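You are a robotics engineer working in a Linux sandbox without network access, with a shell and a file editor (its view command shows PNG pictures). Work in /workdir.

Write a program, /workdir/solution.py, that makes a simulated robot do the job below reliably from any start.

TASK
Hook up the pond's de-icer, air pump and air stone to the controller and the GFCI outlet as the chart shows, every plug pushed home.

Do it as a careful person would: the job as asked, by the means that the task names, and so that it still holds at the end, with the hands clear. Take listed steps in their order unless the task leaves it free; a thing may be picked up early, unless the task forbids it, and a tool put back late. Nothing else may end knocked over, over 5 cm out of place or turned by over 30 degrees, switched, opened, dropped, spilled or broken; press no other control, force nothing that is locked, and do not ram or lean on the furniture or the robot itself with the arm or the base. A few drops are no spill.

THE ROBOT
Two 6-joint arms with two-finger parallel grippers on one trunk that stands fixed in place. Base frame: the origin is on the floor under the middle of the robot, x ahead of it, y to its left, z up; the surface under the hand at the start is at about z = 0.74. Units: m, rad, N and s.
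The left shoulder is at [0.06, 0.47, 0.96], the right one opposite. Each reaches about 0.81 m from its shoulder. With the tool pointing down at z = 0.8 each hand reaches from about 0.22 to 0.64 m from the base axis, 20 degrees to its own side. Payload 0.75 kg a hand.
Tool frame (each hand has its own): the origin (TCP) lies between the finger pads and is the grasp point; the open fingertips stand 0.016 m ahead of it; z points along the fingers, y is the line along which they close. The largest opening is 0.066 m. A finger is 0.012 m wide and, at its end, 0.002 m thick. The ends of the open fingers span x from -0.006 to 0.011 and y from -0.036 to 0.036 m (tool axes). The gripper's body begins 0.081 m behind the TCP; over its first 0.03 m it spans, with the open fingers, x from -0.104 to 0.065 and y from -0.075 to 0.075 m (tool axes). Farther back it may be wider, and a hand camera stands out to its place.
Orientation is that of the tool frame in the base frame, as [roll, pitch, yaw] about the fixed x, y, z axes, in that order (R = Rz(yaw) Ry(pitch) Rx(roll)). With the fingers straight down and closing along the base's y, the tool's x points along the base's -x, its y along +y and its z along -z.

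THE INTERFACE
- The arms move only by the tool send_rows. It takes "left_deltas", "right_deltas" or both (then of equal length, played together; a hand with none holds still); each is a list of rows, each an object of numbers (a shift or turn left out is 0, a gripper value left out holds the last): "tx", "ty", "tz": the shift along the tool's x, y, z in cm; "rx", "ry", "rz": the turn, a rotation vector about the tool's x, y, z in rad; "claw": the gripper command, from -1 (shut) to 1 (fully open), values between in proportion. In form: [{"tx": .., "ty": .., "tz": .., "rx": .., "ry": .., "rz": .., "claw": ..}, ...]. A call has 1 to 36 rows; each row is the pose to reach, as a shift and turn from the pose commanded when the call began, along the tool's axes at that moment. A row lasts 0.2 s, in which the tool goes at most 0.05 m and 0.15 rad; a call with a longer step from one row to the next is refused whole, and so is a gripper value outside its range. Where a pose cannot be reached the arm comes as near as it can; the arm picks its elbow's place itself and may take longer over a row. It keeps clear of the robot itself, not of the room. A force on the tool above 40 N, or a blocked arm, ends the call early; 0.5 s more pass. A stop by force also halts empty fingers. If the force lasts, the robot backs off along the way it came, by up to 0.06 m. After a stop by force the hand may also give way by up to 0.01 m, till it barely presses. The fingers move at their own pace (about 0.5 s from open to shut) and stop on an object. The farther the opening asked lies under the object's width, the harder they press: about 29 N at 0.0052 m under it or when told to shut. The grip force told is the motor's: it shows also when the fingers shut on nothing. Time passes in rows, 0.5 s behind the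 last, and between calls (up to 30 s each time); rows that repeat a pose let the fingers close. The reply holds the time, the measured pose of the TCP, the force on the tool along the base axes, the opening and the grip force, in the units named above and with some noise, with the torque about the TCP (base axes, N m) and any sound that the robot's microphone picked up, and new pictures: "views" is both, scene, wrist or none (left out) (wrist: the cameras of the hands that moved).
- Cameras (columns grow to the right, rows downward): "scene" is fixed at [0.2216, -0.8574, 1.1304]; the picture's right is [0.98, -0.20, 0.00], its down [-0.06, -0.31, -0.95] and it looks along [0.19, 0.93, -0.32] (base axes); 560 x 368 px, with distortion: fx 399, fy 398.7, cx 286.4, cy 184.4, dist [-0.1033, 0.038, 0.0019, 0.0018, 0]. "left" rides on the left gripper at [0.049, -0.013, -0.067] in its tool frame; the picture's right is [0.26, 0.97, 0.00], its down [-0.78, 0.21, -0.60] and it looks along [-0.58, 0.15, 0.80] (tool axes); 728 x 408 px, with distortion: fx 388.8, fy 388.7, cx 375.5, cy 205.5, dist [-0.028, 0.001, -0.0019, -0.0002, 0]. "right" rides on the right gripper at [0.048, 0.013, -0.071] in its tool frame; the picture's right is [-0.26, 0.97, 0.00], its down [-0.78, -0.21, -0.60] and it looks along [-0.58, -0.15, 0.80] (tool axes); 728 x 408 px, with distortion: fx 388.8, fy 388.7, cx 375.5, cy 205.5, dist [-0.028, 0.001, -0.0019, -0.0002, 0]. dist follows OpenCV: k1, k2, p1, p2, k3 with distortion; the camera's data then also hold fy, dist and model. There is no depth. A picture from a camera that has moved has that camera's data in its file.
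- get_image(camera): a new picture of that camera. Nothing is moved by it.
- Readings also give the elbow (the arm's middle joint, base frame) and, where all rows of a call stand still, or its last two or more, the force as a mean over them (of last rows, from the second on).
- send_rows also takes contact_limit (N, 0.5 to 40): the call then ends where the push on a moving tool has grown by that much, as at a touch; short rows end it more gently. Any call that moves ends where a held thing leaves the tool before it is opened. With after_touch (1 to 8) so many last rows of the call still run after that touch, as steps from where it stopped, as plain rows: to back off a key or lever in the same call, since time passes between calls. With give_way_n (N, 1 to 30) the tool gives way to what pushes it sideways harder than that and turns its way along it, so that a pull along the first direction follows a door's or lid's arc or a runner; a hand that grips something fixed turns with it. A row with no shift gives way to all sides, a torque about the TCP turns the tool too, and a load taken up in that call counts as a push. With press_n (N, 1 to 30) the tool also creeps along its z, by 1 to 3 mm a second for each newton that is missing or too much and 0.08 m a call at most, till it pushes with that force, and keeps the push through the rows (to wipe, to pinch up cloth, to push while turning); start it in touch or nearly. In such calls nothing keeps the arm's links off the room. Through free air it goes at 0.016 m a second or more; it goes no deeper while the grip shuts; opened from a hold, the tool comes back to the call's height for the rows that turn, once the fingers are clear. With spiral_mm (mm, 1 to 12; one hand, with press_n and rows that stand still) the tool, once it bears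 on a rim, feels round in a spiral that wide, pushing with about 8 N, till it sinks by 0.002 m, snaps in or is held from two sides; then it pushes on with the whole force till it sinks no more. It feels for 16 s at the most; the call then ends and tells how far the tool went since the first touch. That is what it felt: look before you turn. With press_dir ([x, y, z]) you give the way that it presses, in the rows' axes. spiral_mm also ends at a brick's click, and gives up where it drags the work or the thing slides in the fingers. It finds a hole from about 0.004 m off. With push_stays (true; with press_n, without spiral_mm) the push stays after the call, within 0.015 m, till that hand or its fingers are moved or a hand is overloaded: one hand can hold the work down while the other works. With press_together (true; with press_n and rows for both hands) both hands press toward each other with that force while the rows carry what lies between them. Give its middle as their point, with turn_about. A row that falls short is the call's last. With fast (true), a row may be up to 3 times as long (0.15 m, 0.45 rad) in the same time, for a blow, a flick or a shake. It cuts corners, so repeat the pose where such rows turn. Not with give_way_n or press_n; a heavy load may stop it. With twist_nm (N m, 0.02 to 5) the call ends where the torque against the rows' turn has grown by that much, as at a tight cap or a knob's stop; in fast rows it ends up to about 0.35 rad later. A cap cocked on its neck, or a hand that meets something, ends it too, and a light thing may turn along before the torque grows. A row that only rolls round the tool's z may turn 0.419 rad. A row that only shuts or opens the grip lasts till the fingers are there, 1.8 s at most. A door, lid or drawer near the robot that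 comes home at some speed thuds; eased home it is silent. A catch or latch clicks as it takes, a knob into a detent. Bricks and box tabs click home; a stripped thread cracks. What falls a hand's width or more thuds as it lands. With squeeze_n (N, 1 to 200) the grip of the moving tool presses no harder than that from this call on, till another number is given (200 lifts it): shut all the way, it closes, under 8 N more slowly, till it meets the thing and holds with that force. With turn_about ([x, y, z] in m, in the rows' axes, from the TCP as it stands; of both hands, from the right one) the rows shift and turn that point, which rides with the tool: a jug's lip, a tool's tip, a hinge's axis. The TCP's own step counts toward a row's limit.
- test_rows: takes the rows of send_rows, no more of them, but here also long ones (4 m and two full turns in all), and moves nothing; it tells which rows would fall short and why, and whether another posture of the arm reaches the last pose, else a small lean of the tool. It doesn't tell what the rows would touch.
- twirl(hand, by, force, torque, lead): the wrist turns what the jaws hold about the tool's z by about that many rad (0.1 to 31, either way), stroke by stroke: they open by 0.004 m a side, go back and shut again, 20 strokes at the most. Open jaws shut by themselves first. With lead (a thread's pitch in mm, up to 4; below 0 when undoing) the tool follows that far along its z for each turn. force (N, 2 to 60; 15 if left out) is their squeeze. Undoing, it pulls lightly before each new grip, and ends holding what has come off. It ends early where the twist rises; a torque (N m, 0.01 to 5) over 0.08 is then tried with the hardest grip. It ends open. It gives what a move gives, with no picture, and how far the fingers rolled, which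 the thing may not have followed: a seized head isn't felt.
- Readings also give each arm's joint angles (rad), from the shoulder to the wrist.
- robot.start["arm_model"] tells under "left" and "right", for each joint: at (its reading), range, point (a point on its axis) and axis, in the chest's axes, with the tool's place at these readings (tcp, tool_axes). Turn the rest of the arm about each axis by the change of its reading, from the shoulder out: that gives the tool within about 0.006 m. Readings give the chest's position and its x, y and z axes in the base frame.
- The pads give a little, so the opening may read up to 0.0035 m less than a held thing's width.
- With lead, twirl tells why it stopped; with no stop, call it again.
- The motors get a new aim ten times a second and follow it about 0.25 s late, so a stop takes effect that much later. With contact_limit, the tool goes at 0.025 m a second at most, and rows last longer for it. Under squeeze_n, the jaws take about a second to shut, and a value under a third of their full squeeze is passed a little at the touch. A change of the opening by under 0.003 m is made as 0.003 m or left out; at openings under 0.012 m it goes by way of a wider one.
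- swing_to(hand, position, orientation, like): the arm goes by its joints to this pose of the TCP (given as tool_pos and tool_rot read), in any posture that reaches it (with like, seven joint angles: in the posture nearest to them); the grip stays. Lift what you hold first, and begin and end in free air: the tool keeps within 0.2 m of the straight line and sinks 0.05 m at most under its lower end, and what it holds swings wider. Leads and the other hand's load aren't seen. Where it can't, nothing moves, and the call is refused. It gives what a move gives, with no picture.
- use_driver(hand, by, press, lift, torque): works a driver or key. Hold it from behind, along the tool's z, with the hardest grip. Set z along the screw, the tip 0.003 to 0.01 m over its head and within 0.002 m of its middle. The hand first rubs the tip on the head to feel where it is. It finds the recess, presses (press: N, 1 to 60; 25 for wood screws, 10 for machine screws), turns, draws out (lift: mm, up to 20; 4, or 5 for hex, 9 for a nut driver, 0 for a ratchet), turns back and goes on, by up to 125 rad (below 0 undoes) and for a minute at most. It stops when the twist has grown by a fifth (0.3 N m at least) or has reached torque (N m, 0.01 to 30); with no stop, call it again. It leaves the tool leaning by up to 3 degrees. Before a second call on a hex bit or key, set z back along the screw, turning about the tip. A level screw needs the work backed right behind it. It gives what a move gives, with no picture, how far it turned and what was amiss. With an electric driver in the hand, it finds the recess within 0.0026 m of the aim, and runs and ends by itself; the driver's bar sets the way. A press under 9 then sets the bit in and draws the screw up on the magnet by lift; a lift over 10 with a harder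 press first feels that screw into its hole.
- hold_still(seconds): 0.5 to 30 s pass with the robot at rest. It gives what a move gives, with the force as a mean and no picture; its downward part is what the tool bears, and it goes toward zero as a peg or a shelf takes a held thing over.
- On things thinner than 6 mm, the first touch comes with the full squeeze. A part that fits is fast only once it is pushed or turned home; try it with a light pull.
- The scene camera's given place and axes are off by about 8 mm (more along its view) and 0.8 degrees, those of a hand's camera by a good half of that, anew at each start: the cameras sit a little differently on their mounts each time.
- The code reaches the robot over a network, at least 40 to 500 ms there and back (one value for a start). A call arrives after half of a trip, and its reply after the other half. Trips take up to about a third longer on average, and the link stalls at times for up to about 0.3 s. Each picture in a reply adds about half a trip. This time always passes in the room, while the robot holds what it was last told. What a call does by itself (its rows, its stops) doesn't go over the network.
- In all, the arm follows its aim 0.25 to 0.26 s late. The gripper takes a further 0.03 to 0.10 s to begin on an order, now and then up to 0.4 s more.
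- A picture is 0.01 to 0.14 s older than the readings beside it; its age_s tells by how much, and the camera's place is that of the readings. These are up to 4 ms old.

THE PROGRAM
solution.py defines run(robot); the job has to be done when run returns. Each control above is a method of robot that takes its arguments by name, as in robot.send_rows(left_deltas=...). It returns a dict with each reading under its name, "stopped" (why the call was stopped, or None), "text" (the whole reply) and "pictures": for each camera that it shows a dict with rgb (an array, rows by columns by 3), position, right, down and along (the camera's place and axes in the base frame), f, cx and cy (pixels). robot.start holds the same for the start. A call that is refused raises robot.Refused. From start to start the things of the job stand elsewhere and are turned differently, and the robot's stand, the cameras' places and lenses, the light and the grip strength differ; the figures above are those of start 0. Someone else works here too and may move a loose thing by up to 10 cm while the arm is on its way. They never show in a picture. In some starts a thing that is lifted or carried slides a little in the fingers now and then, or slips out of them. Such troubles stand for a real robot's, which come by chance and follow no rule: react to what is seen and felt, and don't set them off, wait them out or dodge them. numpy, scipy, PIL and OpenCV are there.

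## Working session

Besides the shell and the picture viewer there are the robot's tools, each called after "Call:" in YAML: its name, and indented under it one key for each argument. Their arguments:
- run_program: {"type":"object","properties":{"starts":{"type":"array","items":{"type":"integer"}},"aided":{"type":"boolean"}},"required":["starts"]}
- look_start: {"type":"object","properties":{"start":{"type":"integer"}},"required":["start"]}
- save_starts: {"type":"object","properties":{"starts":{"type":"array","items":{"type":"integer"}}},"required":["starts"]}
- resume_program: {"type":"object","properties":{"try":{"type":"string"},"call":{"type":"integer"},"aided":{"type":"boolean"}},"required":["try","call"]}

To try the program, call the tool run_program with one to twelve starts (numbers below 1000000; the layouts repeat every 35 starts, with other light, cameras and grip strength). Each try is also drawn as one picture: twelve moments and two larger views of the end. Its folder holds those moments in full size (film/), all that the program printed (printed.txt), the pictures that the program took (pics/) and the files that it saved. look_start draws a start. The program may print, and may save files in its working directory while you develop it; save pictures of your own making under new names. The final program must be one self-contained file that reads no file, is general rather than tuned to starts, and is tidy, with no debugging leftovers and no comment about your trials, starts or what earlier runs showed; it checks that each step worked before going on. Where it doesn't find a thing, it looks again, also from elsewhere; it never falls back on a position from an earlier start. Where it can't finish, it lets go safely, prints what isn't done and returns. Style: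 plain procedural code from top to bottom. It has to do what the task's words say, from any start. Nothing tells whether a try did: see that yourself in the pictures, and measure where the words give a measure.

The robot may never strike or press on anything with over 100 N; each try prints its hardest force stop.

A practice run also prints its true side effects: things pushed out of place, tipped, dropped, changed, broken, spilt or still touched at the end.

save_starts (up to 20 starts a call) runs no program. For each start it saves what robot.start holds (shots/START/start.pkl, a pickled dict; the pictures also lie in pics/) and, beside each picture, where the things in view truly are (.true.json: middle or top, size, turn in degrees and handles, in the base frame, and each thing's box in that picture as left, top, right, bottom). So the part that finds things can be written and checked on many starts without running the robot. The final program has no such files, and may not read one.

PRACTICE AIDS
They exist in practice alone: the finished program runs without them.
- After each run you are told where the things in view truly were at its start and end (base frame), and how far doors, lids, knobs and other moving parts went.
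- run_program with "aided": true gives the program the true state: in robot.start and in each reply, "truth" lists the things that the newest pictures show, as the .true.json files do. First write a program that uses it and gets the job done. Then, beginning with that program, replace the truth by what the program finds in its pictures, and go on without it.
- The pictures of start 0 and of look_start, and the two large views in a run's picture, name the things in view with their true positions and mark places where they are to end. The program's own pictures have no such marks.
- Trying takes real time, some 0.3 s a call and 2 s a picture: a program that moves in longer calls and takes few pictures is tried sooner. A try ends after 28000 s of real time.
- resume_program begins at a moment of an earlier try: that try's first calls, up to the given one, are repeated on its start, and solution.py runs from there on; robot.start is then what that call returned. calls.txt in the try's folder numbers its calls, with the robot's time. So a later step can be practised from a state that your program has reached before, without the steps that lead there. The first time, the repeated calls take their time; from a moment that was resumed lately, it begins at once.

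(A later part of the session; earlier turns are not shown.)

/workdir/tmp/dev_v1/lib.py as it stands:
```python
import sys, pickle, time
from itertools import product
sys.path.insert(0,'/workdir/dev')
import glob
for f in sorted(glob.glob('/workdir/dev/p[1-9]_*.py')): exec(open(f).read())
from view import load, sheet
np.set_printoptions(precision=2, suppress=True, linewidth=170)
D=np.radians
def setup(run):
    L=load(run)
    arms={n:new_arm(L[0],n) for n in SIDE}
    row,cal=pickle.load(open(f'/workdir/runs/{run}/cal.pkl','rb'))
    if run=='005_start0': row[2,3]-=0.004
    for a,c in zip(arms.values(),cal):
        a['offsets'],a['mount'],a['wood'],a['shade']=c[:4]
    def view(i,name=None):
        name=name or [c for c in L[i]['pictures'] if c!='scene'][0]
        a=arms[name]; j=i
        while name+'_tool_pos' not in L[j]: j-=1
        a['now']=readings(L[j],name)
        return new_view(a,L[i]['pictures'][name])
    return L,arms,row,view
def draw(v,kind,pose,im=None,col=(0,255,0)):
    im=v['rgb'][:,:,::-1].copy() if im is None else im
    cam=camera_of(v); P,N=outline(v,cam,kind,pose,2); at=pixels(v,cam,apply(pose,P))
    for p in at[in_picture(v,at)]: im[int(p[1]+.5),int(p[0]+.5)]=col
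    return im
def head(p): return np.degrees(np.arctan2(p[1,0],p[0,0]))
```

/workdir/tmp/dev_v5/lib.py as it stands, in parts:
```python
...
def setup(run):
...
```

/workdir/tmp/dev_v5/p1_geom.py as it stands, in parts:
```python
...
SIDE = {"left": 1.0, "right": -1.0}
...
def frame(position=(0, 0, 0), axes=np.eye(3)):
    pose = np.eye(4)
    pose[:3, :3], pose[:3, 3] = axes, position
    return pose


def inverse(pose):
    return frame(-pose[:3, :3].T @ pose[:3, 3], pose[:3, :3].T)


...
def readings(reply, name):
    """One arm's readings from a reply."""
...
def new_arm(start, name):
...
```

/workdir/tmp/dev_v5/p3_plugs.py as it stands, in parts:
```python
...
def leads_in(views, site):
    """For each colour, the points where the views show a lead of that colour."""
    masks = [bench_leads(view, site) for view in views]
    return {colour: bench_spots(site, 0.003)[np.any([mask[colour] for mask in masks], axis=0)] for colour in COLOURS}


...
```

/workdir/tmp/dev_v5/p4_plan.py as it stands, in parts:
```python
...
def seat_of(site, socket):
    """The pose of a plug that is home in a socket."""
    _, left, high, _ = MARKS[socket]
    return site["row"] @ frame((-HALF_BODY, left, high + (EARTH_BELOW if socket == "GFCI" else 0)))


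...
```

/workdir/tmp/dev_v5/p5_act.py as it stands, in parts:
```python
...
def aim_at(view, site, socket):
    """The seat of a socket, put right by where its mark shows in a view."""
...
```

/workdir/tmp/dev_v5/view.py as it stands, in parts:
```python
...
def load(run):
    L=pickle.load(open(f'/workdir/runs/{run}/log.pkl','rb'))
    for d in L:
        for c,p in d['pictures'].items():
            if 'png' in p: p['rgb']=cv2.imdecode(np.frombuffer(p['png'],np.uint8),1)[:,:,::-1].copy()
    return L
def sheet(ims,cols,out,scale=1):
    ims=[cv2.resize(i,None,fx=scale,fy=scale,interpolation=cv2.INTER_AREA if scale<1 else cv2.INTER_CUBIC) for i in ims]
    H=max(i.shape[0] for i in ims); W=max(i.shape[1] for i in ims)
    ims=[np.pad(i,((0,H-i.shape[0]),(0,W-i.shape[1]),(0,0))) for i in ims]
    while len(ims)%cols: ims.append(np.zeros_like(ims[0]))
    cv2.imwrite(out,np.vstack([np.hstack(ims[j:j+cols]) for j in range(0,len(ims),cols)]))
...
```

View /workdir/tmp/v.png

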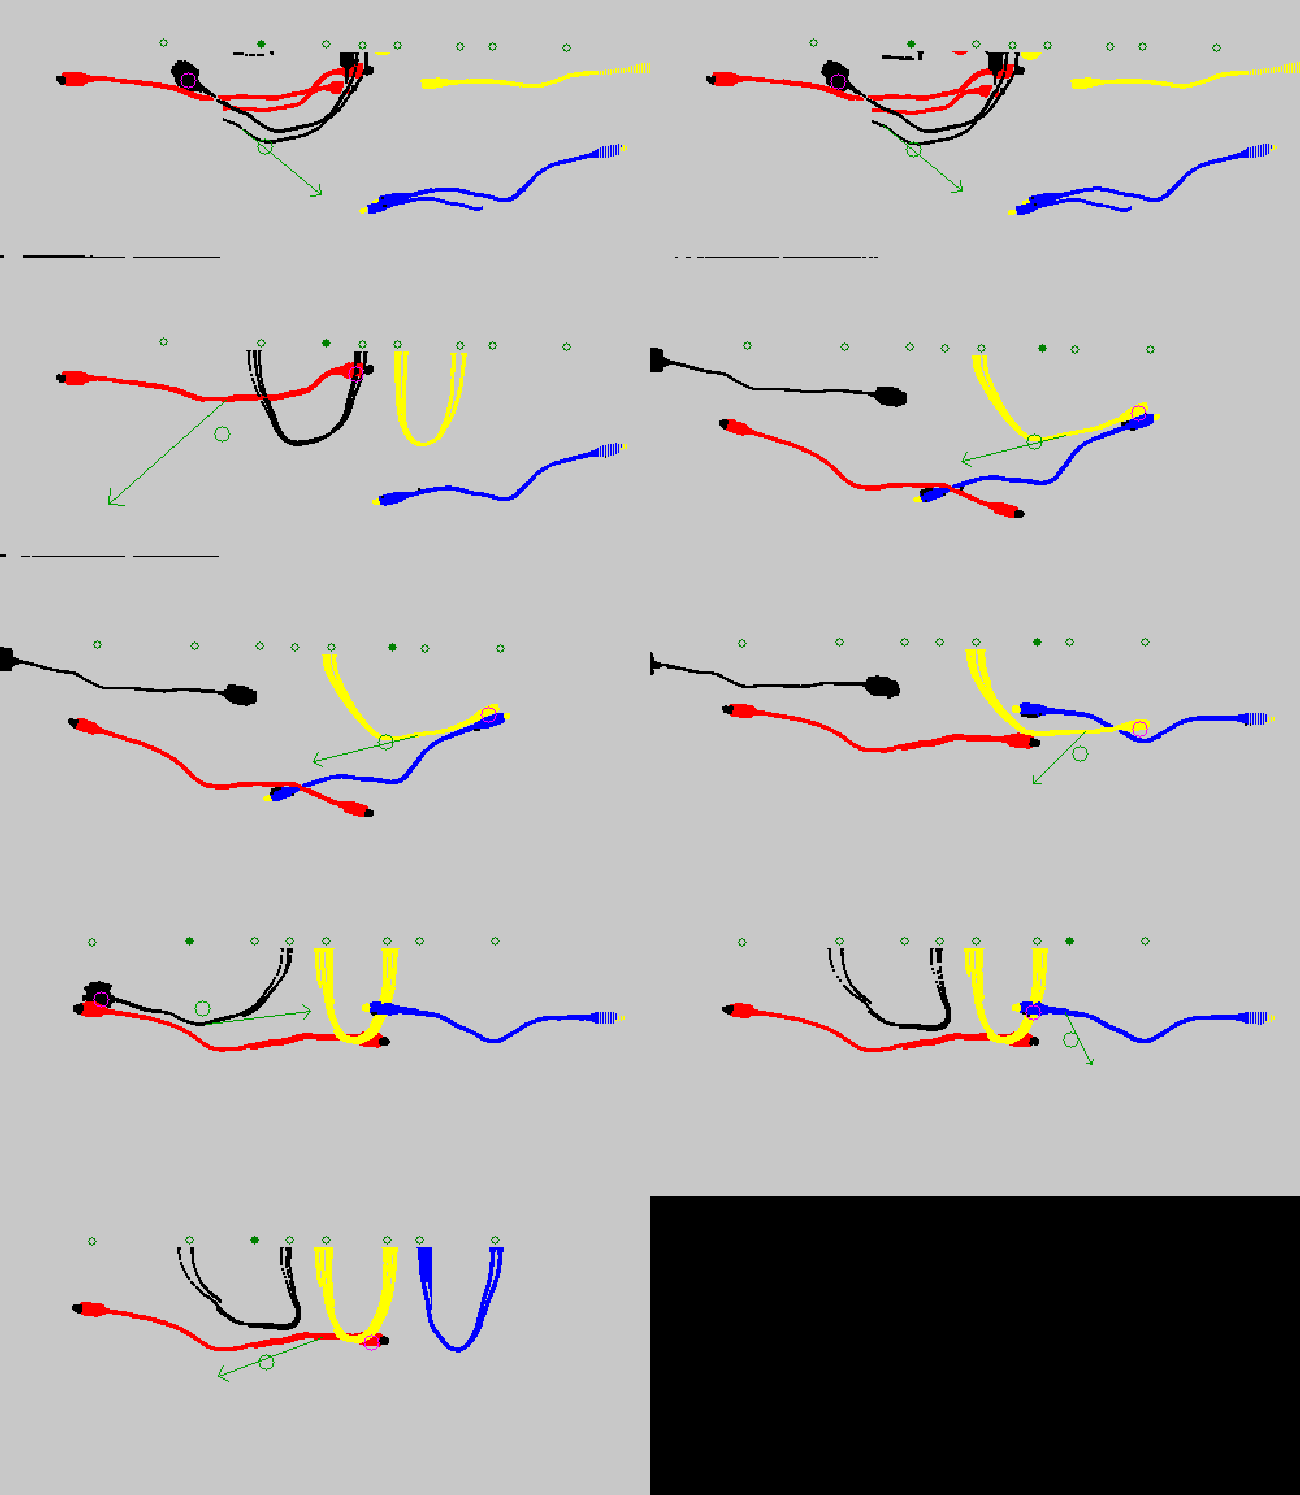

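```bash
cd /workdir; cat > dev/t_age.py <<'E'
import sys; sys.path.insert(0,'/workdir/dev')
from lib import *
for run in sys.argv[1:]:
    L=load(run); bad=[]
    arms={n:new_arm(L[0],n) for n in SIDE}
    for i,d in enumerate(L):
        if i and d['pictures']:
            n=list(d['pictures'])[0]; p=d['pictures'][n]; j=i
            while n+'_tool_pos' not in L[j]: j-=1
            cam=readings(L[j],n)['read']@arms[n]['mount']
            e=np.linalg.norm(cam[:3,3]-p['position']); a=np.degrees(np.arccos(np.clip(cam[:3,2]@p['along']/np.linalg.norm(p['along']),-1,1)))
            if e>0.0005 or a>0.2: bad.append((i,j,n[0],round(e*1e3,1),round(a,1),p.get('age_s')))
    print(run,bad)
print({k:v for k,v in L[131].items() if k not in('pictures',)}.keys())
E
OMP_NUM_THREADS=1 python3 dev/t_age.py 017_start12 017_start8 017_start19 017_start17; python3 - <<'E'
import pickle,numpy as np
L=pickle.load(open('/workdir/runs/017_start12/log.pkl','rb'))
for i in range(124,143):
    d=L[i]; n='left' if i<135 else 'right'
    print(i,d['call'],d.get('time_s'),d.get(n+'_tool_pos'),d.get(n+'_tool_rot'),d.get(n+'_joint angles'),len(d['args'].get(n+'_deltas',[])))
E
```

```text
017_start12 [(8, 7, 'l', np.float64(0.5), np.float64(0.1), 0.03), (12, 11, 'l', np.float64(2.7), np.float64(0.1), 0.034), (14, 13, 'l', np.float64(0.5), np.float64(0.1), 0.047), (16, 15, 'l', np.float64(0.7), np.float64(0.1), 0.035), (18, 17, 'l', np.float64(0.7), np.float64(0.1), 0.046), (20, 19, 'l', np.float64(0.9), np.float64(0.2), 0.045), (24, 23, 'l', np.float64(0.8), np.float64(0.1), 0.033), (38, 37, 'r', np.float64(0.7), np.float64(0.1), 0.021), (40, 39, 'r', np.float64(0.6), np.float64(0.1), 0.042), (42, 41, 'r', np.float64(1.1), np.float64(0.1), 0.041), (46, 45, 'r', np.float64(0.7), np.float64(0.0), 0.029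), (52, 51, 'l', np.float64(1.1), np.float64(0.2), 0.031), (62, 61, 'l', np.float64(1.0), np.float64(0.2), 0.03), (78, 77, 'r', np.float64(1.1), np.float64(0.2), 0.026), (90, 89, 'r', np.float64(1.0), np.float64(0.1), 0.03), (133, 132, 'l', np.float64(1.2), np.float64(0.3), 0.025), (140, 139, 'r', np.float64(0.8), np.float64(0.0), 0.022), (142, 141, 'r', np.float64(0.6), np.float64(0.1), 0.045), (158, 157, 'l', np.float64(0.6), np.float64(0.1), 0.056), (162, 161, 'l', np.float64(0.8), np.float64(0.2), 0.039), (167, 166, 'l', np.float64(0.6), np.float64(0.1), 0.054), (169, 168, 'l', np.float64(0.5), np.float64(0.0), 0.031), (173, 172, 'l', np.float64(2.1), np.float64(0.2), 0.045), (178, 177, 'r', np.float64(0.8), np.float64(0.1), 0.044), (180, 179, 'r', np.float64(0.5), np.float64(0.0), 0.031), (182, 181, 'r', np.float64(1.0), np.float64(0.2), 0.048), (199, 198, 'l', np.float64(0.6), np.float64(0.1), 0.045), (201, 200, 'l', np.float64(0.5), np.float64(0.0), 0.056), (207, 206, 'l', np.float64(0.8), np.float64(0.2), 0.029), (217, 216, 'l', np.float64(0.9), np.float64(0.1), 0.051), (221, 220, 'l', np.float64(0.6), np.float64(0.2), 0.034), (250, 249, 'l', np.float64(0.7), np.float64(0.1), 0.039), (272, 271, 'r', np.float64(0.7), np.float64(0.1), 0.049), (274, 273, 'r', np.float64(1.3), np.float64(0.2), 0.037), (285, 284, 'r', np.float64(1.3), np.float64(0.2), 0.042), (317, 316, 'r', np.float64(1.1), np.float64(0.1), 0.024), (328, 327, 'r', np.float64(0.9), np.float64(0.1), 0.042), (364, 363, 'l', np.float64(1.1), np.float64(0.2), 0.035), (368, 367, 'r', np.float64(0.6), np.float64(0.1), 0.027), (377, 376, 'l', np.float64(0.7), np.float64(0.1), 0.034), (379, 378, 'l', np.float64(1.0), np.float64(0.2), 0.044), (384, 383, 'r', np.float64(0.6), np.float64(0.1), 0.051), (386, 385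, 'r', np.float64(0.6), np.float64(0.1), 0.048), (410, 409, 'l', np.float64(0.8), np.float64(0.1), 0.054), (420, 419, 'l', np.float64(0.9), np.float64(0.2), 0.033), (424, 423, 'l', np.float64(0.7), np.float64(0.1), 0.03), (451, 450, 'l', np.float64(0.7), np.float64(0.2), 0.034), (474, 473, 'l', np.float64(0.7), np.float64(0.1), 0.056), (476, 475, 'l', np.float64(0.9), np.float64(0.1), 0.041), (487, 486, 'l', np.float64(0.9), np.float64(0.2), 0.046), (491, 490, 'l', np.float64(0.6), np.float64(0.1), 0.034), (538, 537, 'r', np.float64(1.1), np.float64(0.1), 0.049), (549, 548, 'r', np.float64(1.3), np.float64(0.3), 0.03), (554, 553, 'r', np.float64(0.5), np.float64(0.1), 0.032), (581, 580, 'r', np.float64(0.6), np.float64(0.0), 0.029), (605, 604, 'r', np.float64(1.3), np.float64(0.2), 0.043), (616, 615, 'r', np.float64(1.3), np.float64(0.1), 0.025), (648, 647, 'l', np.float64(0.8), np.float64(0.1), 0.026), (651, 650, 'l', np.float64(0.7), np.float64(0.2), 0.045), (658, 657, 'r', np.float64(0.7), np.float64(0.1), 0.035)]
017_start8 [(14, 13, 'l', np.float64(0.6), np.float64(0.0), 0.023), (20, 19, 'l', np.float64(1.0), np.float64(0.0), 0.042), (28, 27, 'r', np.float64(0.6), np.float64(0.2), 0.047), (34, 33, 'r', np.float64(0.6), np.float64(0.2), 0.042), (38, 37, 'r', np.float64(1.0), np.float64(0.0), 0.043), (42, 41, 'r', np.float64(0.7), np.float64(0.0), 0.045), (44, 43, 'r', np.float64(0.5), np.float64(0.0), 0.03), (46, 45, 'r', np.float64(1.0), np.float64(0.0), 0.02), (52, 51, 'r', np.float64(1.1), np.float64(0.1), 0.024), (63, 62, 'r', np.float64(1.2), np.float64(0.1), 0.022), (98, 97, 'l', np.float64(0.5), np.float64(0.0), 0.042), (113, 112, 'r', np.float64(0.6), np.float64(0.0), 0.04), (134, 133, 'l', np.float64(0.6), np.float64(0.1), 0.047), (141, 140, 'r', np.float64(0.7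), np.float64(0.0), 0.04), (145, 144, 'r', np.float64(1.3), np.float64(0.2), 0.036), (166, 165, 'r', np.float64(1.5), np.float64(0.1), 0.035), (177, 176, 'r', np.float64(1.4), np.float64(0.0), 0.046), (232, 231, 'l', np.float64(1.0), np.float64(0.2), 0.023), (243, 242, 'l', np.float64(1.3), np.float64(0.1), 0.045), (248, 247, 'l', np.float64(0.7), np.float64(0.1), 0.038), (294, 293, 'l', np.float64(0.7), np.float64(0.0), 0.038), (315, 314, 'l', np.float64(0.8), np.float64(0.1), 0.046), (326, 325, 'l', np.float64(0.5), np.float64(0.0), 0.039), (365, 364, 'l', np.float64(1.2), np.float64(0.1), 0.036), (377, 376, 'l', np.float64(1.3), np.float64(0.1), 0.033), (382, 381, 'l', np.float64(0.6), np.float64(0.0), 0.048), (425, 424, 'l', np.float64(0.7), np.float64(0.1), 0.025), (456, 455, 'l', np.float64(0.6), np.float64(0.1), 0.022), (481, 480, 'r', np.float64(1.5), np.float64(0.1), 0.031), (493, 492, 'r', np.float64(1.4), np.float64(0.1), 0.021), (498, 497, 'r', np.float64(0.5), np.float64(0.0), 0.035), (525, 524, 'r', np.float64(0.7), np.float64(0.1), 0.027), (549, 548, 'r', np.float64(1.5), np.float64(0.1), 0.022), (561, 560, 'r', np.float64(1.6), np.float64(0.1), 0.02), (565, 564, 'r', np.float64(0.8), np.float64(0.1), 0.041), (617, 616, 'l', np.float64(0.6), np.float64(0.0), 0.045), (620, 619, 'l', np.float64(0.7), np.float64(0.1), 0.033), (630, 629, 'r', np.float64(0.7), np.float64(0.1), 0.044), (636, 635, 'r', np.float64(0.5), np.float64(0.2), 0.032)]
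017_start19 [(6, 5, 'l', np.float64(0.7), np.float64(0.1), 0.033), (8, 7, 'l', np.float64(1.3), np.float64(0.1), 0.034), (16, 15, 'l', np.float64(0.8), np.float64(0.2), 0.025), (18, 17, 'l', np.float64(0.5), np.float64(0.1), 0.036), (20, 19, 'l', np.float64(0.9), np.float64(0.1), 0.015), (24, 23, 'l', np.float64(0.8), np.float64(0.2), 0.017), (30, 29, 'r', np.float64(0.6), np.float64(0.1), 0.043), (34, 33, 'r', np.float64(3.5), np.float64(0.6), 0.031), (36, 35, 'r', np.float64(0.9), np.float64(0.0), 0.033), (38, 37, 'r', np.float64(0.7), np.float64(0.1), 0.033), (40, 39, 'r', np.float64(0.5), np.float64(0.1), 0.037), (42, 41, 'r', np.float64(0.8), np.float64(0.0), 0.023), (46, 45, 'r', np.float64(1.1), np.float64(0.1), 0.046), (52, 51, 'r', np.float64(1.6), np.float64(0.1), 0.031), (63, 62, 'r', np.float64(1.6), np.float64(0.2), 0.04), (67, 66, 'r', np.float64(1.1), np.float64(0.2), 0.02), (133, 132, 'r', np.float64(1.8), np.float64(0.1), 0.018), (145, 144, 'r', np.float64(1.7), np.float64(0.2), 0.041), (149, 148, 'r', np.float64(0.8), np.float64(0.1), 0.029), (178, 177, 'l', np.float64(1.3), np.float64(0.1), 0.034), (188, 187, 'l', np.float64(1.7), np.float64(0.1), 0.04), (193, 192, 'l', np.float64(0.8), np.float64(0.1), 0.013), (219, 218, 'l', np.float64(0.6), np.float64(0.1), 0.022), (259, 258, 'r', np.float64(0.6), np.float64(0.1), 0.047), (284, 283, 'l', np.float64(1.0), np.float64(0.2), 0.014), (295, 294, 'l', np.float64(0.9), np.float64(0.1), 0.042), (299, 298, 'l', np.float64(0.7), np.float64(0.1), 0.042), (352, 351, 'r', np.float64(0.5), np.float64(0.1), 0.021), (391, 390, 'r', np.float64(2.0), np.float64(0.0), 0.015), (402, 401, 'r', np.float64(1.5), np.float64(0.1), 0.02), (406, 405, 'r', np.float64(0.5), np.float64(0.0), 0.033), (456, 455, 'r', np.float64(1.7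), np.float64(0.2), 0.045), (468, 467, 'r', np.float64(2.0), np.float64(0.2), 0.038), (472, 471, 'r', np.float64(0.5), np.float64(0.1), 0.02), (501, 500, 'r', np.float64(0.6), np.float64(0.1), 0.044), (560, 559, 'l', np.float64(1.4), np.float64(0.2), 0.042), (571, 570, 'l', np.float64(1.6), np.float64(0.1), 0.044), (575, 574, 'l', np.float64(0.6), np.float64(0.2), 0.036), (605, 604, 'l', np.float64(1.1), np.float64(0.2), 0.032), (616, 615, 'l', np.float64(0.9), np.float64(0.2), 0.03), (620, 619, 'l', np.float64(0.5), np.float64(0.1), 0.024), (655, 654, 'l', np.float64(0.7), np.float64(0.1), 0.045), (662, 661, 'r', np.float64(0.7), np.float64(0.1), 0.034), (665, 664, 'r', np.float64(0.9), np.float64(0.1), 0.035), (668, 667, 'r', np.float64(0.6), np.float64(0.1), 0.015), (671, 670, 'r', np.float64(0.6), np.float64(0.0), 0.015)]
017_start17 [(6, 5, 'l', np.float64(0.9), np.float64(0.1), 0.036), (10, 9, 'l', np.float64(0.7), np.float64(0.1), 0.035), (12, 11, 'l', np.float64(0.7), np.float64(0.1), 0.028), (14, 13, 'l', np.float64(0.6), np.float64(0.1), 0.023), (16, 15, 'l', np.float64(0.6), np.float64(0.1), 0.045), (20, 19, 'l', np.float64(0.8), np.float64(0.1), 0.019), (24, 23, 'l', np.float64(0.7), np.float64(0.1), 0.026), (36, 35, 'r', np.float64(0.9), np.float64(0.0), 0.046), (38, 37, 'r', np.float64(1.0), np.float64(0.1), 0.044), (42, 41, 'r', np.float64(1.2), np.float64(0.0), 0.019), (46, 45, 'r', np.float64(1.1), np.float64(0.1), 0.022), (50, 49, 'l', np.float64(0.6), np.float64(0.1), 0.03), (52, 51, 'l', np.float64(0.9), np.float64(0.1), 0.035), (62, 61, 'l', np.float64(1.1), np.float64(0.1), 0.037), (73, 72, 'l', np.float64(0.6), np.float64(0.1), 0.021), (75, 74, 'l', np.float64(1.5), np.float64(0.2), 0.025), (91, 90, 'l', np.float64(0.6), np.float64(0.1), 0.028), (93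, 92, 'l', np.float64(1.7), np.float64(0.2), 0.032), (103, 102, 'l', np.float64(1.6), np.float64(0.2), 0.014), (205, 204, 'l', np.float64(0.5), np.float64(0.0), 0.044), (245, 244, 'l', np.float64(0.8), np.float64(0.1), 0.041), (247, 246, 'l', np.float64(1.3), np.float64(0.2), 0.018), (258, 257, 'l', np.float64(1.0), np.float64(0.0), 0.046), (291, 290, 'l', np.float64(0.6), np.float64(0.1), 0.027), (317, 316, 'r', np.float64(1.6), np.float64(0.1), 0.039), (327, 326, 'r', np.float64(1.4), np.float64(0.1), 0.034), (331, 330, 'r', np.float64(0.9), np.float64(0.1), 0.026), (357, 356, 'r', np.float64(0.6), np.float64(0.0), 0.014), (375, 374, 'r', np.float64(1.3), np.float64(0.1), 0.015), (386, 385, 'r', np.float64(1.2), np.float64(0.1), 0.045), (390, 389, 'r', np.float64(0.7), np.float64(0.1), 0.03), (418, 417, 'l', np.float64(0.9), np.float64(0.1), 0.043), (422, 421, 'l', np.float64(0.9), np.float64(0.1), 0.029), (424, 423, 'l', np.float64(1.7), np.float64(0.2), 0.041), (456, 455, 'l', np.float64(1.1), np.float64(0.1), 0.034), (467, 466, 'l', np.float64(1.1), np.float64(0.1), 0.019), (501, 500, 'l', np.float64(0.7), np.float64(0.1), 0.014), (503, 502, 'l', np.float64(1.3), np.float64(0.0), 0.028), (514, 513, 'l', np.float64(0.7), np.float64(0.1), 0.025), (568, 567, 'r', np.float64(1.9), np.float64(0.1), 0.026), (580, 579, 'r', np.float64(1.4), np.float64(0.0), 0.044), (584, 583, 'r', np.float64(0.8), np.float64(0.0), 0.042), (612, 611, 'r', np.float64(0.8), np.float64(0.0), 0.045), (635, 634, 'r', np.float64(1.7), np.float64(0.1), 0.014), (646, 645, 'r', np.float64(1.7), np.float64(0.1), 0.021), (651, 650, 'r', np.float64(0.8), np.float64(0.1), 0.03), (691, 690, 'l', np.float64(0.5), np.float64(0.1), 0.04), (695, 694, 'r', np.float64(0.8), np.float64(0.0), 0.032), (698, 697,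 'r', np.float64(0.7), np.float64(0.0), 0.039), (701, 700, 'r', np.float64(0.8), np.float64(0.0), 0.033), (704, 703, 'r', np.float64(0.7), np.float64(0.0), 0.04)]
dict_keys(['stopped', 'time_s', 'left_tool_pos', 'left_tool_rot', 'left_force', 'left_ft_torque', 'left_grip_width', 'left_grasp_force', 'left_joint angles', 'left_elbow', 'right_tool_pos', 'right_tool_rot', 'right_force', 'right_ft_torque', 'right_grip_width', 'right_grasp_force', 'right_joint angles', 'right_elbow', "left joints allow a turn about the tool's z of", 'chest position', 'chest axes', 'truth', 'call', 'args', 'tag', 'marks', 'aims'])
124 get_image None None None None 0
125 send_rows 191.4 [0.2909, 0.5057, 1.0464] [3.113, -0.178, 3.087] [-0.106, -0.3, 0.0, 1.941, -0.056, 1.672, -0.164] 9
126 send_rows 192.6 [0.251, 0.4695, 1.0193] [3.105, -0.33, 3.084] [0.045, -0.325, 0.0, 2.08, -0.04, 1.716, -0.019] 3
127 get_image None None None None 0
128 send_rows 194.6 [0.2533, 0.2959, 1.017] [3.07, -0.299, 3.086] [0.653, -0.126, 0.0, 1.888, 0.106, 1.667, 0.579] 6
129 get_image None None None None 0
130 send_rows 196.6 [0.2605, 0.1257, 1.0134] [3.06, -0.269, 3.091] [0.963, 0.291, 0.0, 1.363, 0.162, 1.717, 0.908] 6
131 get_image None None None None 0
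132 send_rows 198.5 [0.259, -0.0116, 0.9987] [3.052, -0.258, 3.107] [1.11, 0.965, 0.0, 0.23, 0.216, 2.138, 1.161] 5
133 get_image None None None None 0
134 send_rows 202.5 [0.2854, 0.507, 1.0458] [3.114, -0.183, 3.086] [-0.112, -0.314, 0.0, 1.957, -0.059, 1.676, -0.173] 15
135 send_rows 203.7 [0.2624, -0.4637, 1.0139] [-3.089, -0.266, -3.121] [0.07, -0.325, 0.0, 2.087, -0.04, 1.648, 0.045] 3
136 get_image None None None None 0
137 send_rows 205.7 [0.2579, -0.2827, 1.0099] [-3.091, -0.246, -3.121] [0.679, -0.122, 0.0, 1.899, 0.108, 1.592, 0.641] 6
138 get_image None None None None 0
139 send_rows 207.7 [0.2552, -0.1104, 1.0083] [-3.101, -0.227, -3.122] [0.993, 0.283, 0.0, 1.382, 0.164, 1.637, 0.967] 6
140 get_image None None None None 0
141 send_rows 209.5 [0.2494, 0.028, 1.0024] [-3.103, -0.225, 3.14] [1.136, 0.937, 0.0, 0.269, 0.215, 2.058, 1.223] 5
142 get_image None None None None 0
```

```bash
cd /workdir; cat > dev/t_ghost.py <<'E'
import sys; sys.path.insert(0,'/workdir/dev')
from lib import *
run=sys.argv[1]
L,arms,row,view=setup(run)
site={'row':row,'arms':list(arms.values())}
ims=[]
cols=[(0,0,255),(0,160,0),(255,0,0),(0,0,0),(255,0,255),(0,200,200),(200,200,0),(0,120,255)]
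for grp in sys.argv[2:]:
    im=np.full((300,700,3),255,np.uint8)
    for i,col in zip(map(int,grp.split(',')),cols):
        v=view(i); print(i,v['arm']['name'],v['q'],np.degrees(v['arm']['offsets']),col)
        for c,p in leads_in([v],site).items():
            for q in p[::2]: im[int((0.72-q[0])*500),int((0.7-q[1])*500)]=col
    ims.append(cv2.resize(im[70:,100:600],None,fx=2,fy=2,interpolation=cv2.INTER_NEAREST))
sheet(ims,1,'/workdir/tmp/v.png')
E
python3 - <<'E'
import pickle
L=pickle.load(open('/workdir/runs/017_start12/log.pkl','rb'))
print([i for i in range(50) if L[i]['pictures']])
E
OMP_NUM_THREADS=1 python3 dev/t_ghost.py 017_start12 127,129,131,133,136,138,140,142 6,8,10,12,28,30,32,34; head -3 runs/017_start12/notes.txt
```

```text
[0, 6, 8, 10, 12, 14, 16, 18, 20, 22, 24, 28, 30, 32, 34, 36, 38, 40, 42, 44, 46]
127 left [ 0.04 -0.33  2.08 -0.04  1.72 -0.02] [-0.3  -0.37  0.17  2.69 -3.19  3.23] (0, 0, 255)
129 left [ 0.65 -0.13  1.89  0.11  1.67  0.58] [-0.3  -0.37  0.17  2.69 -3.19  3.23] (0, 160, 0)
131 left [0.96 0.29 1.36 0.16 1.72 0.91] [-0.3  -0.37  0.17  2.69 -3.19  3.23] (255, 0, 0)
133 left [1.11 0.96 0.23 0.22 2.14 1.16] [-0.3  -0.37  0.17  2.69 -3.19  3.23] (0, 0, 0)
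136 right [ 0.07 -0.33  2.09 -0.04  1.65  0.04] [-1.89 -0.21 -0.29  2.74  0.76 -0.4 ] (255, 0, 255)
138 right [ 0.68 -0.12  1.9   0.11  1.59  0.64] [-1.89 -0.21 -0.29  2.74  0.76 -0.4 ] (0, 200, 200)
140 right [0.99 0.28 1.38 0.16 1.64 0.97] [-1.89 -0.21 -0.29  2.74  0.76 -0.4 ] (200, 200, 0)
142 right [1.14 0.94 0.27 0.21 2.06 1.22] [-1.89 -0.21 -0.29  2.74  0.76 -0.4 ] (0, 120, 255)
6 left [ 0.04 -0.33  2.07  0.    1.67  0.03] [-0.3  -0.37  0.17  2.69 -3.19  3.23] (0, 0, 255)
8 left [ 0.64 -0.13  1.89  0.15  1.61  0.63] [-0.3  -0.37  0.17  2.69 -3.19  3.23] (0, 160, 0)
10 left [0.95 0.29 1.36 0.21 1.66 0.96] [-0.3  -0.37  0.17  2.69 -3.19  3.23] (255, 0, 0)
12 left [1.1  0.91 0.33 0.26 2.05 1.21] [-0.3  -0.37  0.17  2.69 -3.19  3.23] (0, 0, 0)
28 right [ 0.04 -0.33  2.08  0.    1.67  0.04] [-1.89 -0.21 -0.29  2.74  0.76 -0.4 ] (255, 0, 255)
30 right [ 0.64 -0.13  1.89  0.15  1.61  0.63] [-1.89 -0.21 -0.29  2.74  0.76 -0.4 ] (0, 200, 200)
32 right [0.96 0.28 1.37 0.21 1.66 0.96] [-1.89 -0.21 -0.29  2.74  0.76 -0.4 ] (200, 200, 0)
34 right [1.1  0.91 0.32 0.26 2.04 1.21] [-1.89 -0.21 -0.29  2.74  0.76 -0.4 ] (0, 120, 255)
  48 cal [511.6 -56.5 741.6] h-1 p0.0 [(array([-0.3, -0.4,  0.2,  2.7, -3.2,  3.2]), array([ 47.1, -17.3, -66.2])), (array([-1.9, -0.2, -0.3,  2.7,  0.8, -0.4]), array([ 46.9,  10.6, -74.5]))]
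  48   loose HEATER [434.6 -24.1 749.5] h-91 p-0.0
  48   loose de-icer [454.4 382.7 749.6] h91 p-0.1
```

View /workdir/tmp/v.png

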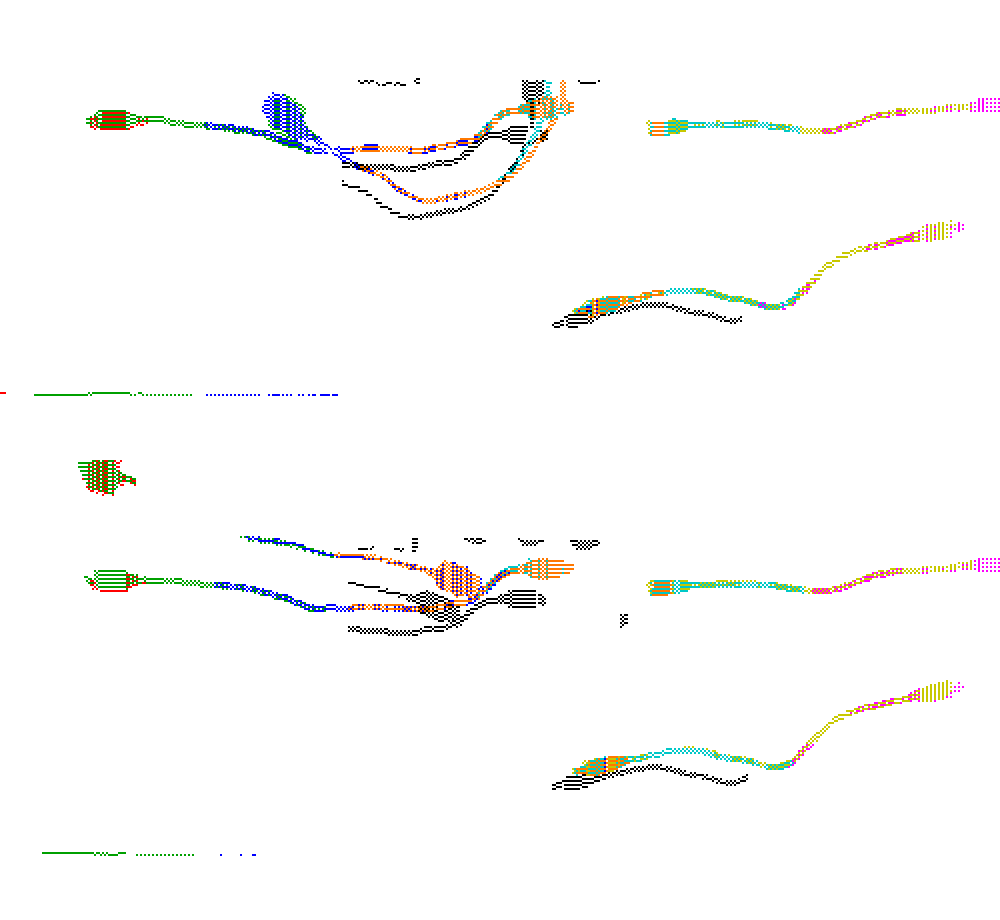

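```bash
cd /workdir; cat > dev/t_ghost2.py <<'E'
import sys; sys.path.insert(0,'/workdir/dev')
from lib import *
from scipy.spatial import cKDTree
for run in [f'017_start{s}' for s in (17,8,16,4,6,9,18,19,12,15,7,11)]+[f'016_start{s}' for s in (12,13,14,17,8,4)]:
    L,arms,row,view=setup(run)
    site={'row':row,'arms':list(arms.values())}
    views=[view(i) for i in range(1,50) if L[i]['pictures']]; views=[v for v in views if v['read'][2,3]>0.95]
    M=[leads_in([v],site) for v in views]; out=[]
    for k,m in enumerate(M):
        ds=[]
        for c in ('red','yellow','blue'):
            o=np.vstack([x[c] for j,x in enumerate(M) if j!=k and j not in (3,7)])
            if len(m[c]) and len(o): ds.append(cKDTree(o).query(m[c])[0])
        d=np.concatenate(ds) if ds else [0]
        out.append(f'{np.median(d)*1e3:4.1f}')
    print(run,' '.join(out),[np.degrees(a['offsets'][3:]).round(1) for a in arms.values()])
E
OMP_NUM_THREADS=1 python3 dev/t_ghost2.py
```

```text
017_start17  0.0  0.0 18.0  4.0  0.0  0.0  0.0  0.0 [array([ 3.6, -0.4,  0.9]), array([-0.4,  1.9,  1.3])]
017_start8  0.0  0.0  0.0  0.0  0.0  0.0  0.0  0.0 [array([ 0.7, -0.2,  2.3]), array([-1.8,  1. ,  0.6])]
017_start16  0.0  0.0  2.8  0.0  0.0  0.0  0.0  0.0 [array([ 1.8, -2.9, -0.1]), array([-0.7,  0.8, -2.3])]
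017_start4  0.0  0.0  0.0 11.7  0.0  0.0  0.0  0.0 [array([-3.4,  1.8,  0.7]), array([-3.2, -0.6, -4.7])]
017_start6  0.0  0.0  2.0 10.0  0.0  0.0  0.0  0.0 [array([-2.1,  1.1, -0.6]), array([-4.4, -1.5, -0.6])]
017_start9  0.0  0.0  0.0 22.0  0.0  0.0  0.0  0.0 [array([-4.5,  2.7, -0.2]), array([0.2, 1.9, 0.6])]
017_start18  0.0  0.0  0.0  0.0  0.0  0.0  8.0  0.0 [array([ 0.2, -0.4,  0.9]), array([ 1.3, -0.5,  1.2])]
017_start19  0.0  0.0  6.2  0.0  0.0  0.0  8.9  0.0 [array([-1.1, -1.9, -2.4]), array([ 2.6, -0.6,  4.7])]
017_start12  0.0  0.0  0.0 18.4  0.0  0.0  0.0  0.0 [array([ 2.7, -3.2,  3.2]), array([ 2.7,  0.8, -0.4])]
017_start15  0.0  0.0  0.0  0.0  0.0  0.0  0.0  0.0 [array([ 0.7, -0. , -0. ]), array([-1.6,  0.5,  1.2])]
017_start7 10.0  0.0  0.0  0.0  0.0  0.0  0.0  4.0 [array([-0.4,  1.7,  1.3]), array([ 3.3, -1.6,  2.1])]
017_start11  0.0  0.0  0.0  0.0  0.0  0.0  0.0 12.8 [array([-2.7, -0.7,  2.3]), array([-0.4,  2.6,  0.2])]
016_start12  0.0  0.0  0.0  0.0  0.0  0.0  0.0  0.0 [array([ 2.7, -3.2,  3.3]), array([ 2.7,  0.7, -0.4])]
016_start13  0.0  0.0  0.0  0.0  0.0  0.0  0.0  0.0 [array([-3.4,  0.8, -2.1]), array([0.7, 3.4, 1. ])]
016_start14  0.0  0.0  0.0  0.0  0.0  0.0  0.0  0.0 [array([-3.8, -1.9, -1.2]), array([-1.4, -1.4,  0.7])]
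016_start17  0.0  0.0 15.3  2.8  0.0  0.0  0.0  0.0 [array([ 3.5, -0.3,  0.7]), array([-0.4,  2.1,  1.3])]
016_start8  0.0  0.0  0.0  0.0  0.0  0.0  0.0  0.0 [array([ 0.7, -0.1,  2.3]), array([-1.9,  1.2,  0.7])]
016_start4  0.0  0.0  0.0 10.8  0.0  0.0  0.0  0.0 [array([-3.4,  1.7,  0.8]), array([-3.3, -0.6, -4.7])]
```

```bash
cd /workdir; cat > dev/t_pose.py <<'E'
import sys; sys.path.insert(0,'/workdir/dev')
from lib import *
import re
# aim corrections at the waiting pose, with the last reading and with the picture's own camera place
A=[];B=[]
for run in [f'017_start{s}' for s in (17,8,16,4,6,9,18,19,12,15,7,11)]:
    L,arms,row,view=setup(run)
    nominal={n:new_arm(L[0],n)['mount'] for n in SIDE}
    site={'row':row,'arms':list(arms.values())}
    last=None
    for l in open(f'/workdir/runs/{run}/notes.txt'):
        m=re.match(r'\s*(\d+)\s+aim ',l)
        if not m: continue
        i=int(m.group(1)); v=view(i); s=L[i]['tag']; n=v['arm']['name']; p=L[i]['pictures'][n]
        w=dict(v); w['read']=frame(p['position'],Rotation.from_matrix(np.column_stack([p['right'],p['down'],p['along']])).as_matrix())@inverse(nominal[n])
        a,b=[(inverse(seat_of(site,s))@aim_at(x,site,s))[1:3,3]*1e3 for x in (v,w)]
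        A.append(a);B.append(b)
A,B=np.array(A),np.array(B); print(len(A),A.mean(0),A.std(0),B.mean(0),B.std(0),'diff',(A-B).mean(0),(A-B).std(0),abs(A-B).max(0))
E
OMP_NUM_THREADS=1 python3 dev/t_pose.py
```

```text
106 [-0.07 -0.02] [0.35 0.6 ] [-0.13  0.03] [0.42 0.63] diff [ 0.06 -0.05] [0.23 0.37] [0.82 1.06]
```

```bash
cd /workdir; grep -n BENCH_LOOKS tmp/dev_v4/p2_move.py | head -1; cat > dev/t_ghost3.py <<'E'
import sys; sys.path.insert(0,'/workdir/dev')
from lib import *
ims=[]
cols=[(0,0,255),(0,160,0),(255,0,0),(0,0,0),(255,0,255),(0,200,200),(200,200,0),(0,120,255)]
for run in sys.argv[1:]:
    L,arms,row,view=setup(run)
    site={'row':row,'arms':list(arms.values())}
    views=[view(i) for i in range(1,50) if L[i]['pictures']]; views=[v for v in views if v['read'][2,3]>0.95]
    im=np.full((300,700,3),255,np.uint8)
    print(run,views[3]['q'],views[7]['q'])
    for v,col in zip(views,cols):
        for c,p in leads_in([v],site).items():
            for q in p[::2]: im[int((0.72-q[0])*500),int((0.7-q[1])*500)]=col
    im=cv2.resize(im[70:,200:500],None,fx=1.6,fy=1.6,interpolation=cv2.INTER_NEAREST); cv2.putText(im,run,(2,14),0,.5,(0,0,0),1); ims.append(im)
sheet(ims,3,'/workdir/tmp/v.png')
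E
OMP_NUM_THREADS=1 python3 dev/t_ghost3.py 017_start9 017_start4 017_start6 017_start11 017_start17 016_start12
```

```text
185:BENCH_LOOKS = [(0.26, y, 1.02, 0, -15, 0) for y in (0.46, 0.28, 0.11, -0.03)]
017_start9 [1.1  0.92 0.28 0.27 2.06 1.22] [1.1  0.89 0.35 0.26 2.03 1.2 ]
017_start4 [1.1  0.91 0.3  0.26 2.05 1.21] [1.1  0.92 0.29 0.26 2.05 1.22]
017_start6 [1.1  0.89 0.35 0.26 2.03 1.21] [1.1  0.93 0.26 0.27 2.07 1.22]
017_start11 [1.1  0.93 0.27 0.26 2.06 1.22] [1.1  0.93 0.28 0.27 2.07 1.22]
017_start17 [1.1  0.93 0.27 0.26 2.07 1.22] [1.1  0.93 0.26 0.27 2.07 1.22]
016_start12 [1.1  0.94 0.23 0.27 2.08 1.22] [1.1  0.92 0.29 0.26 2.05 1.22]
```

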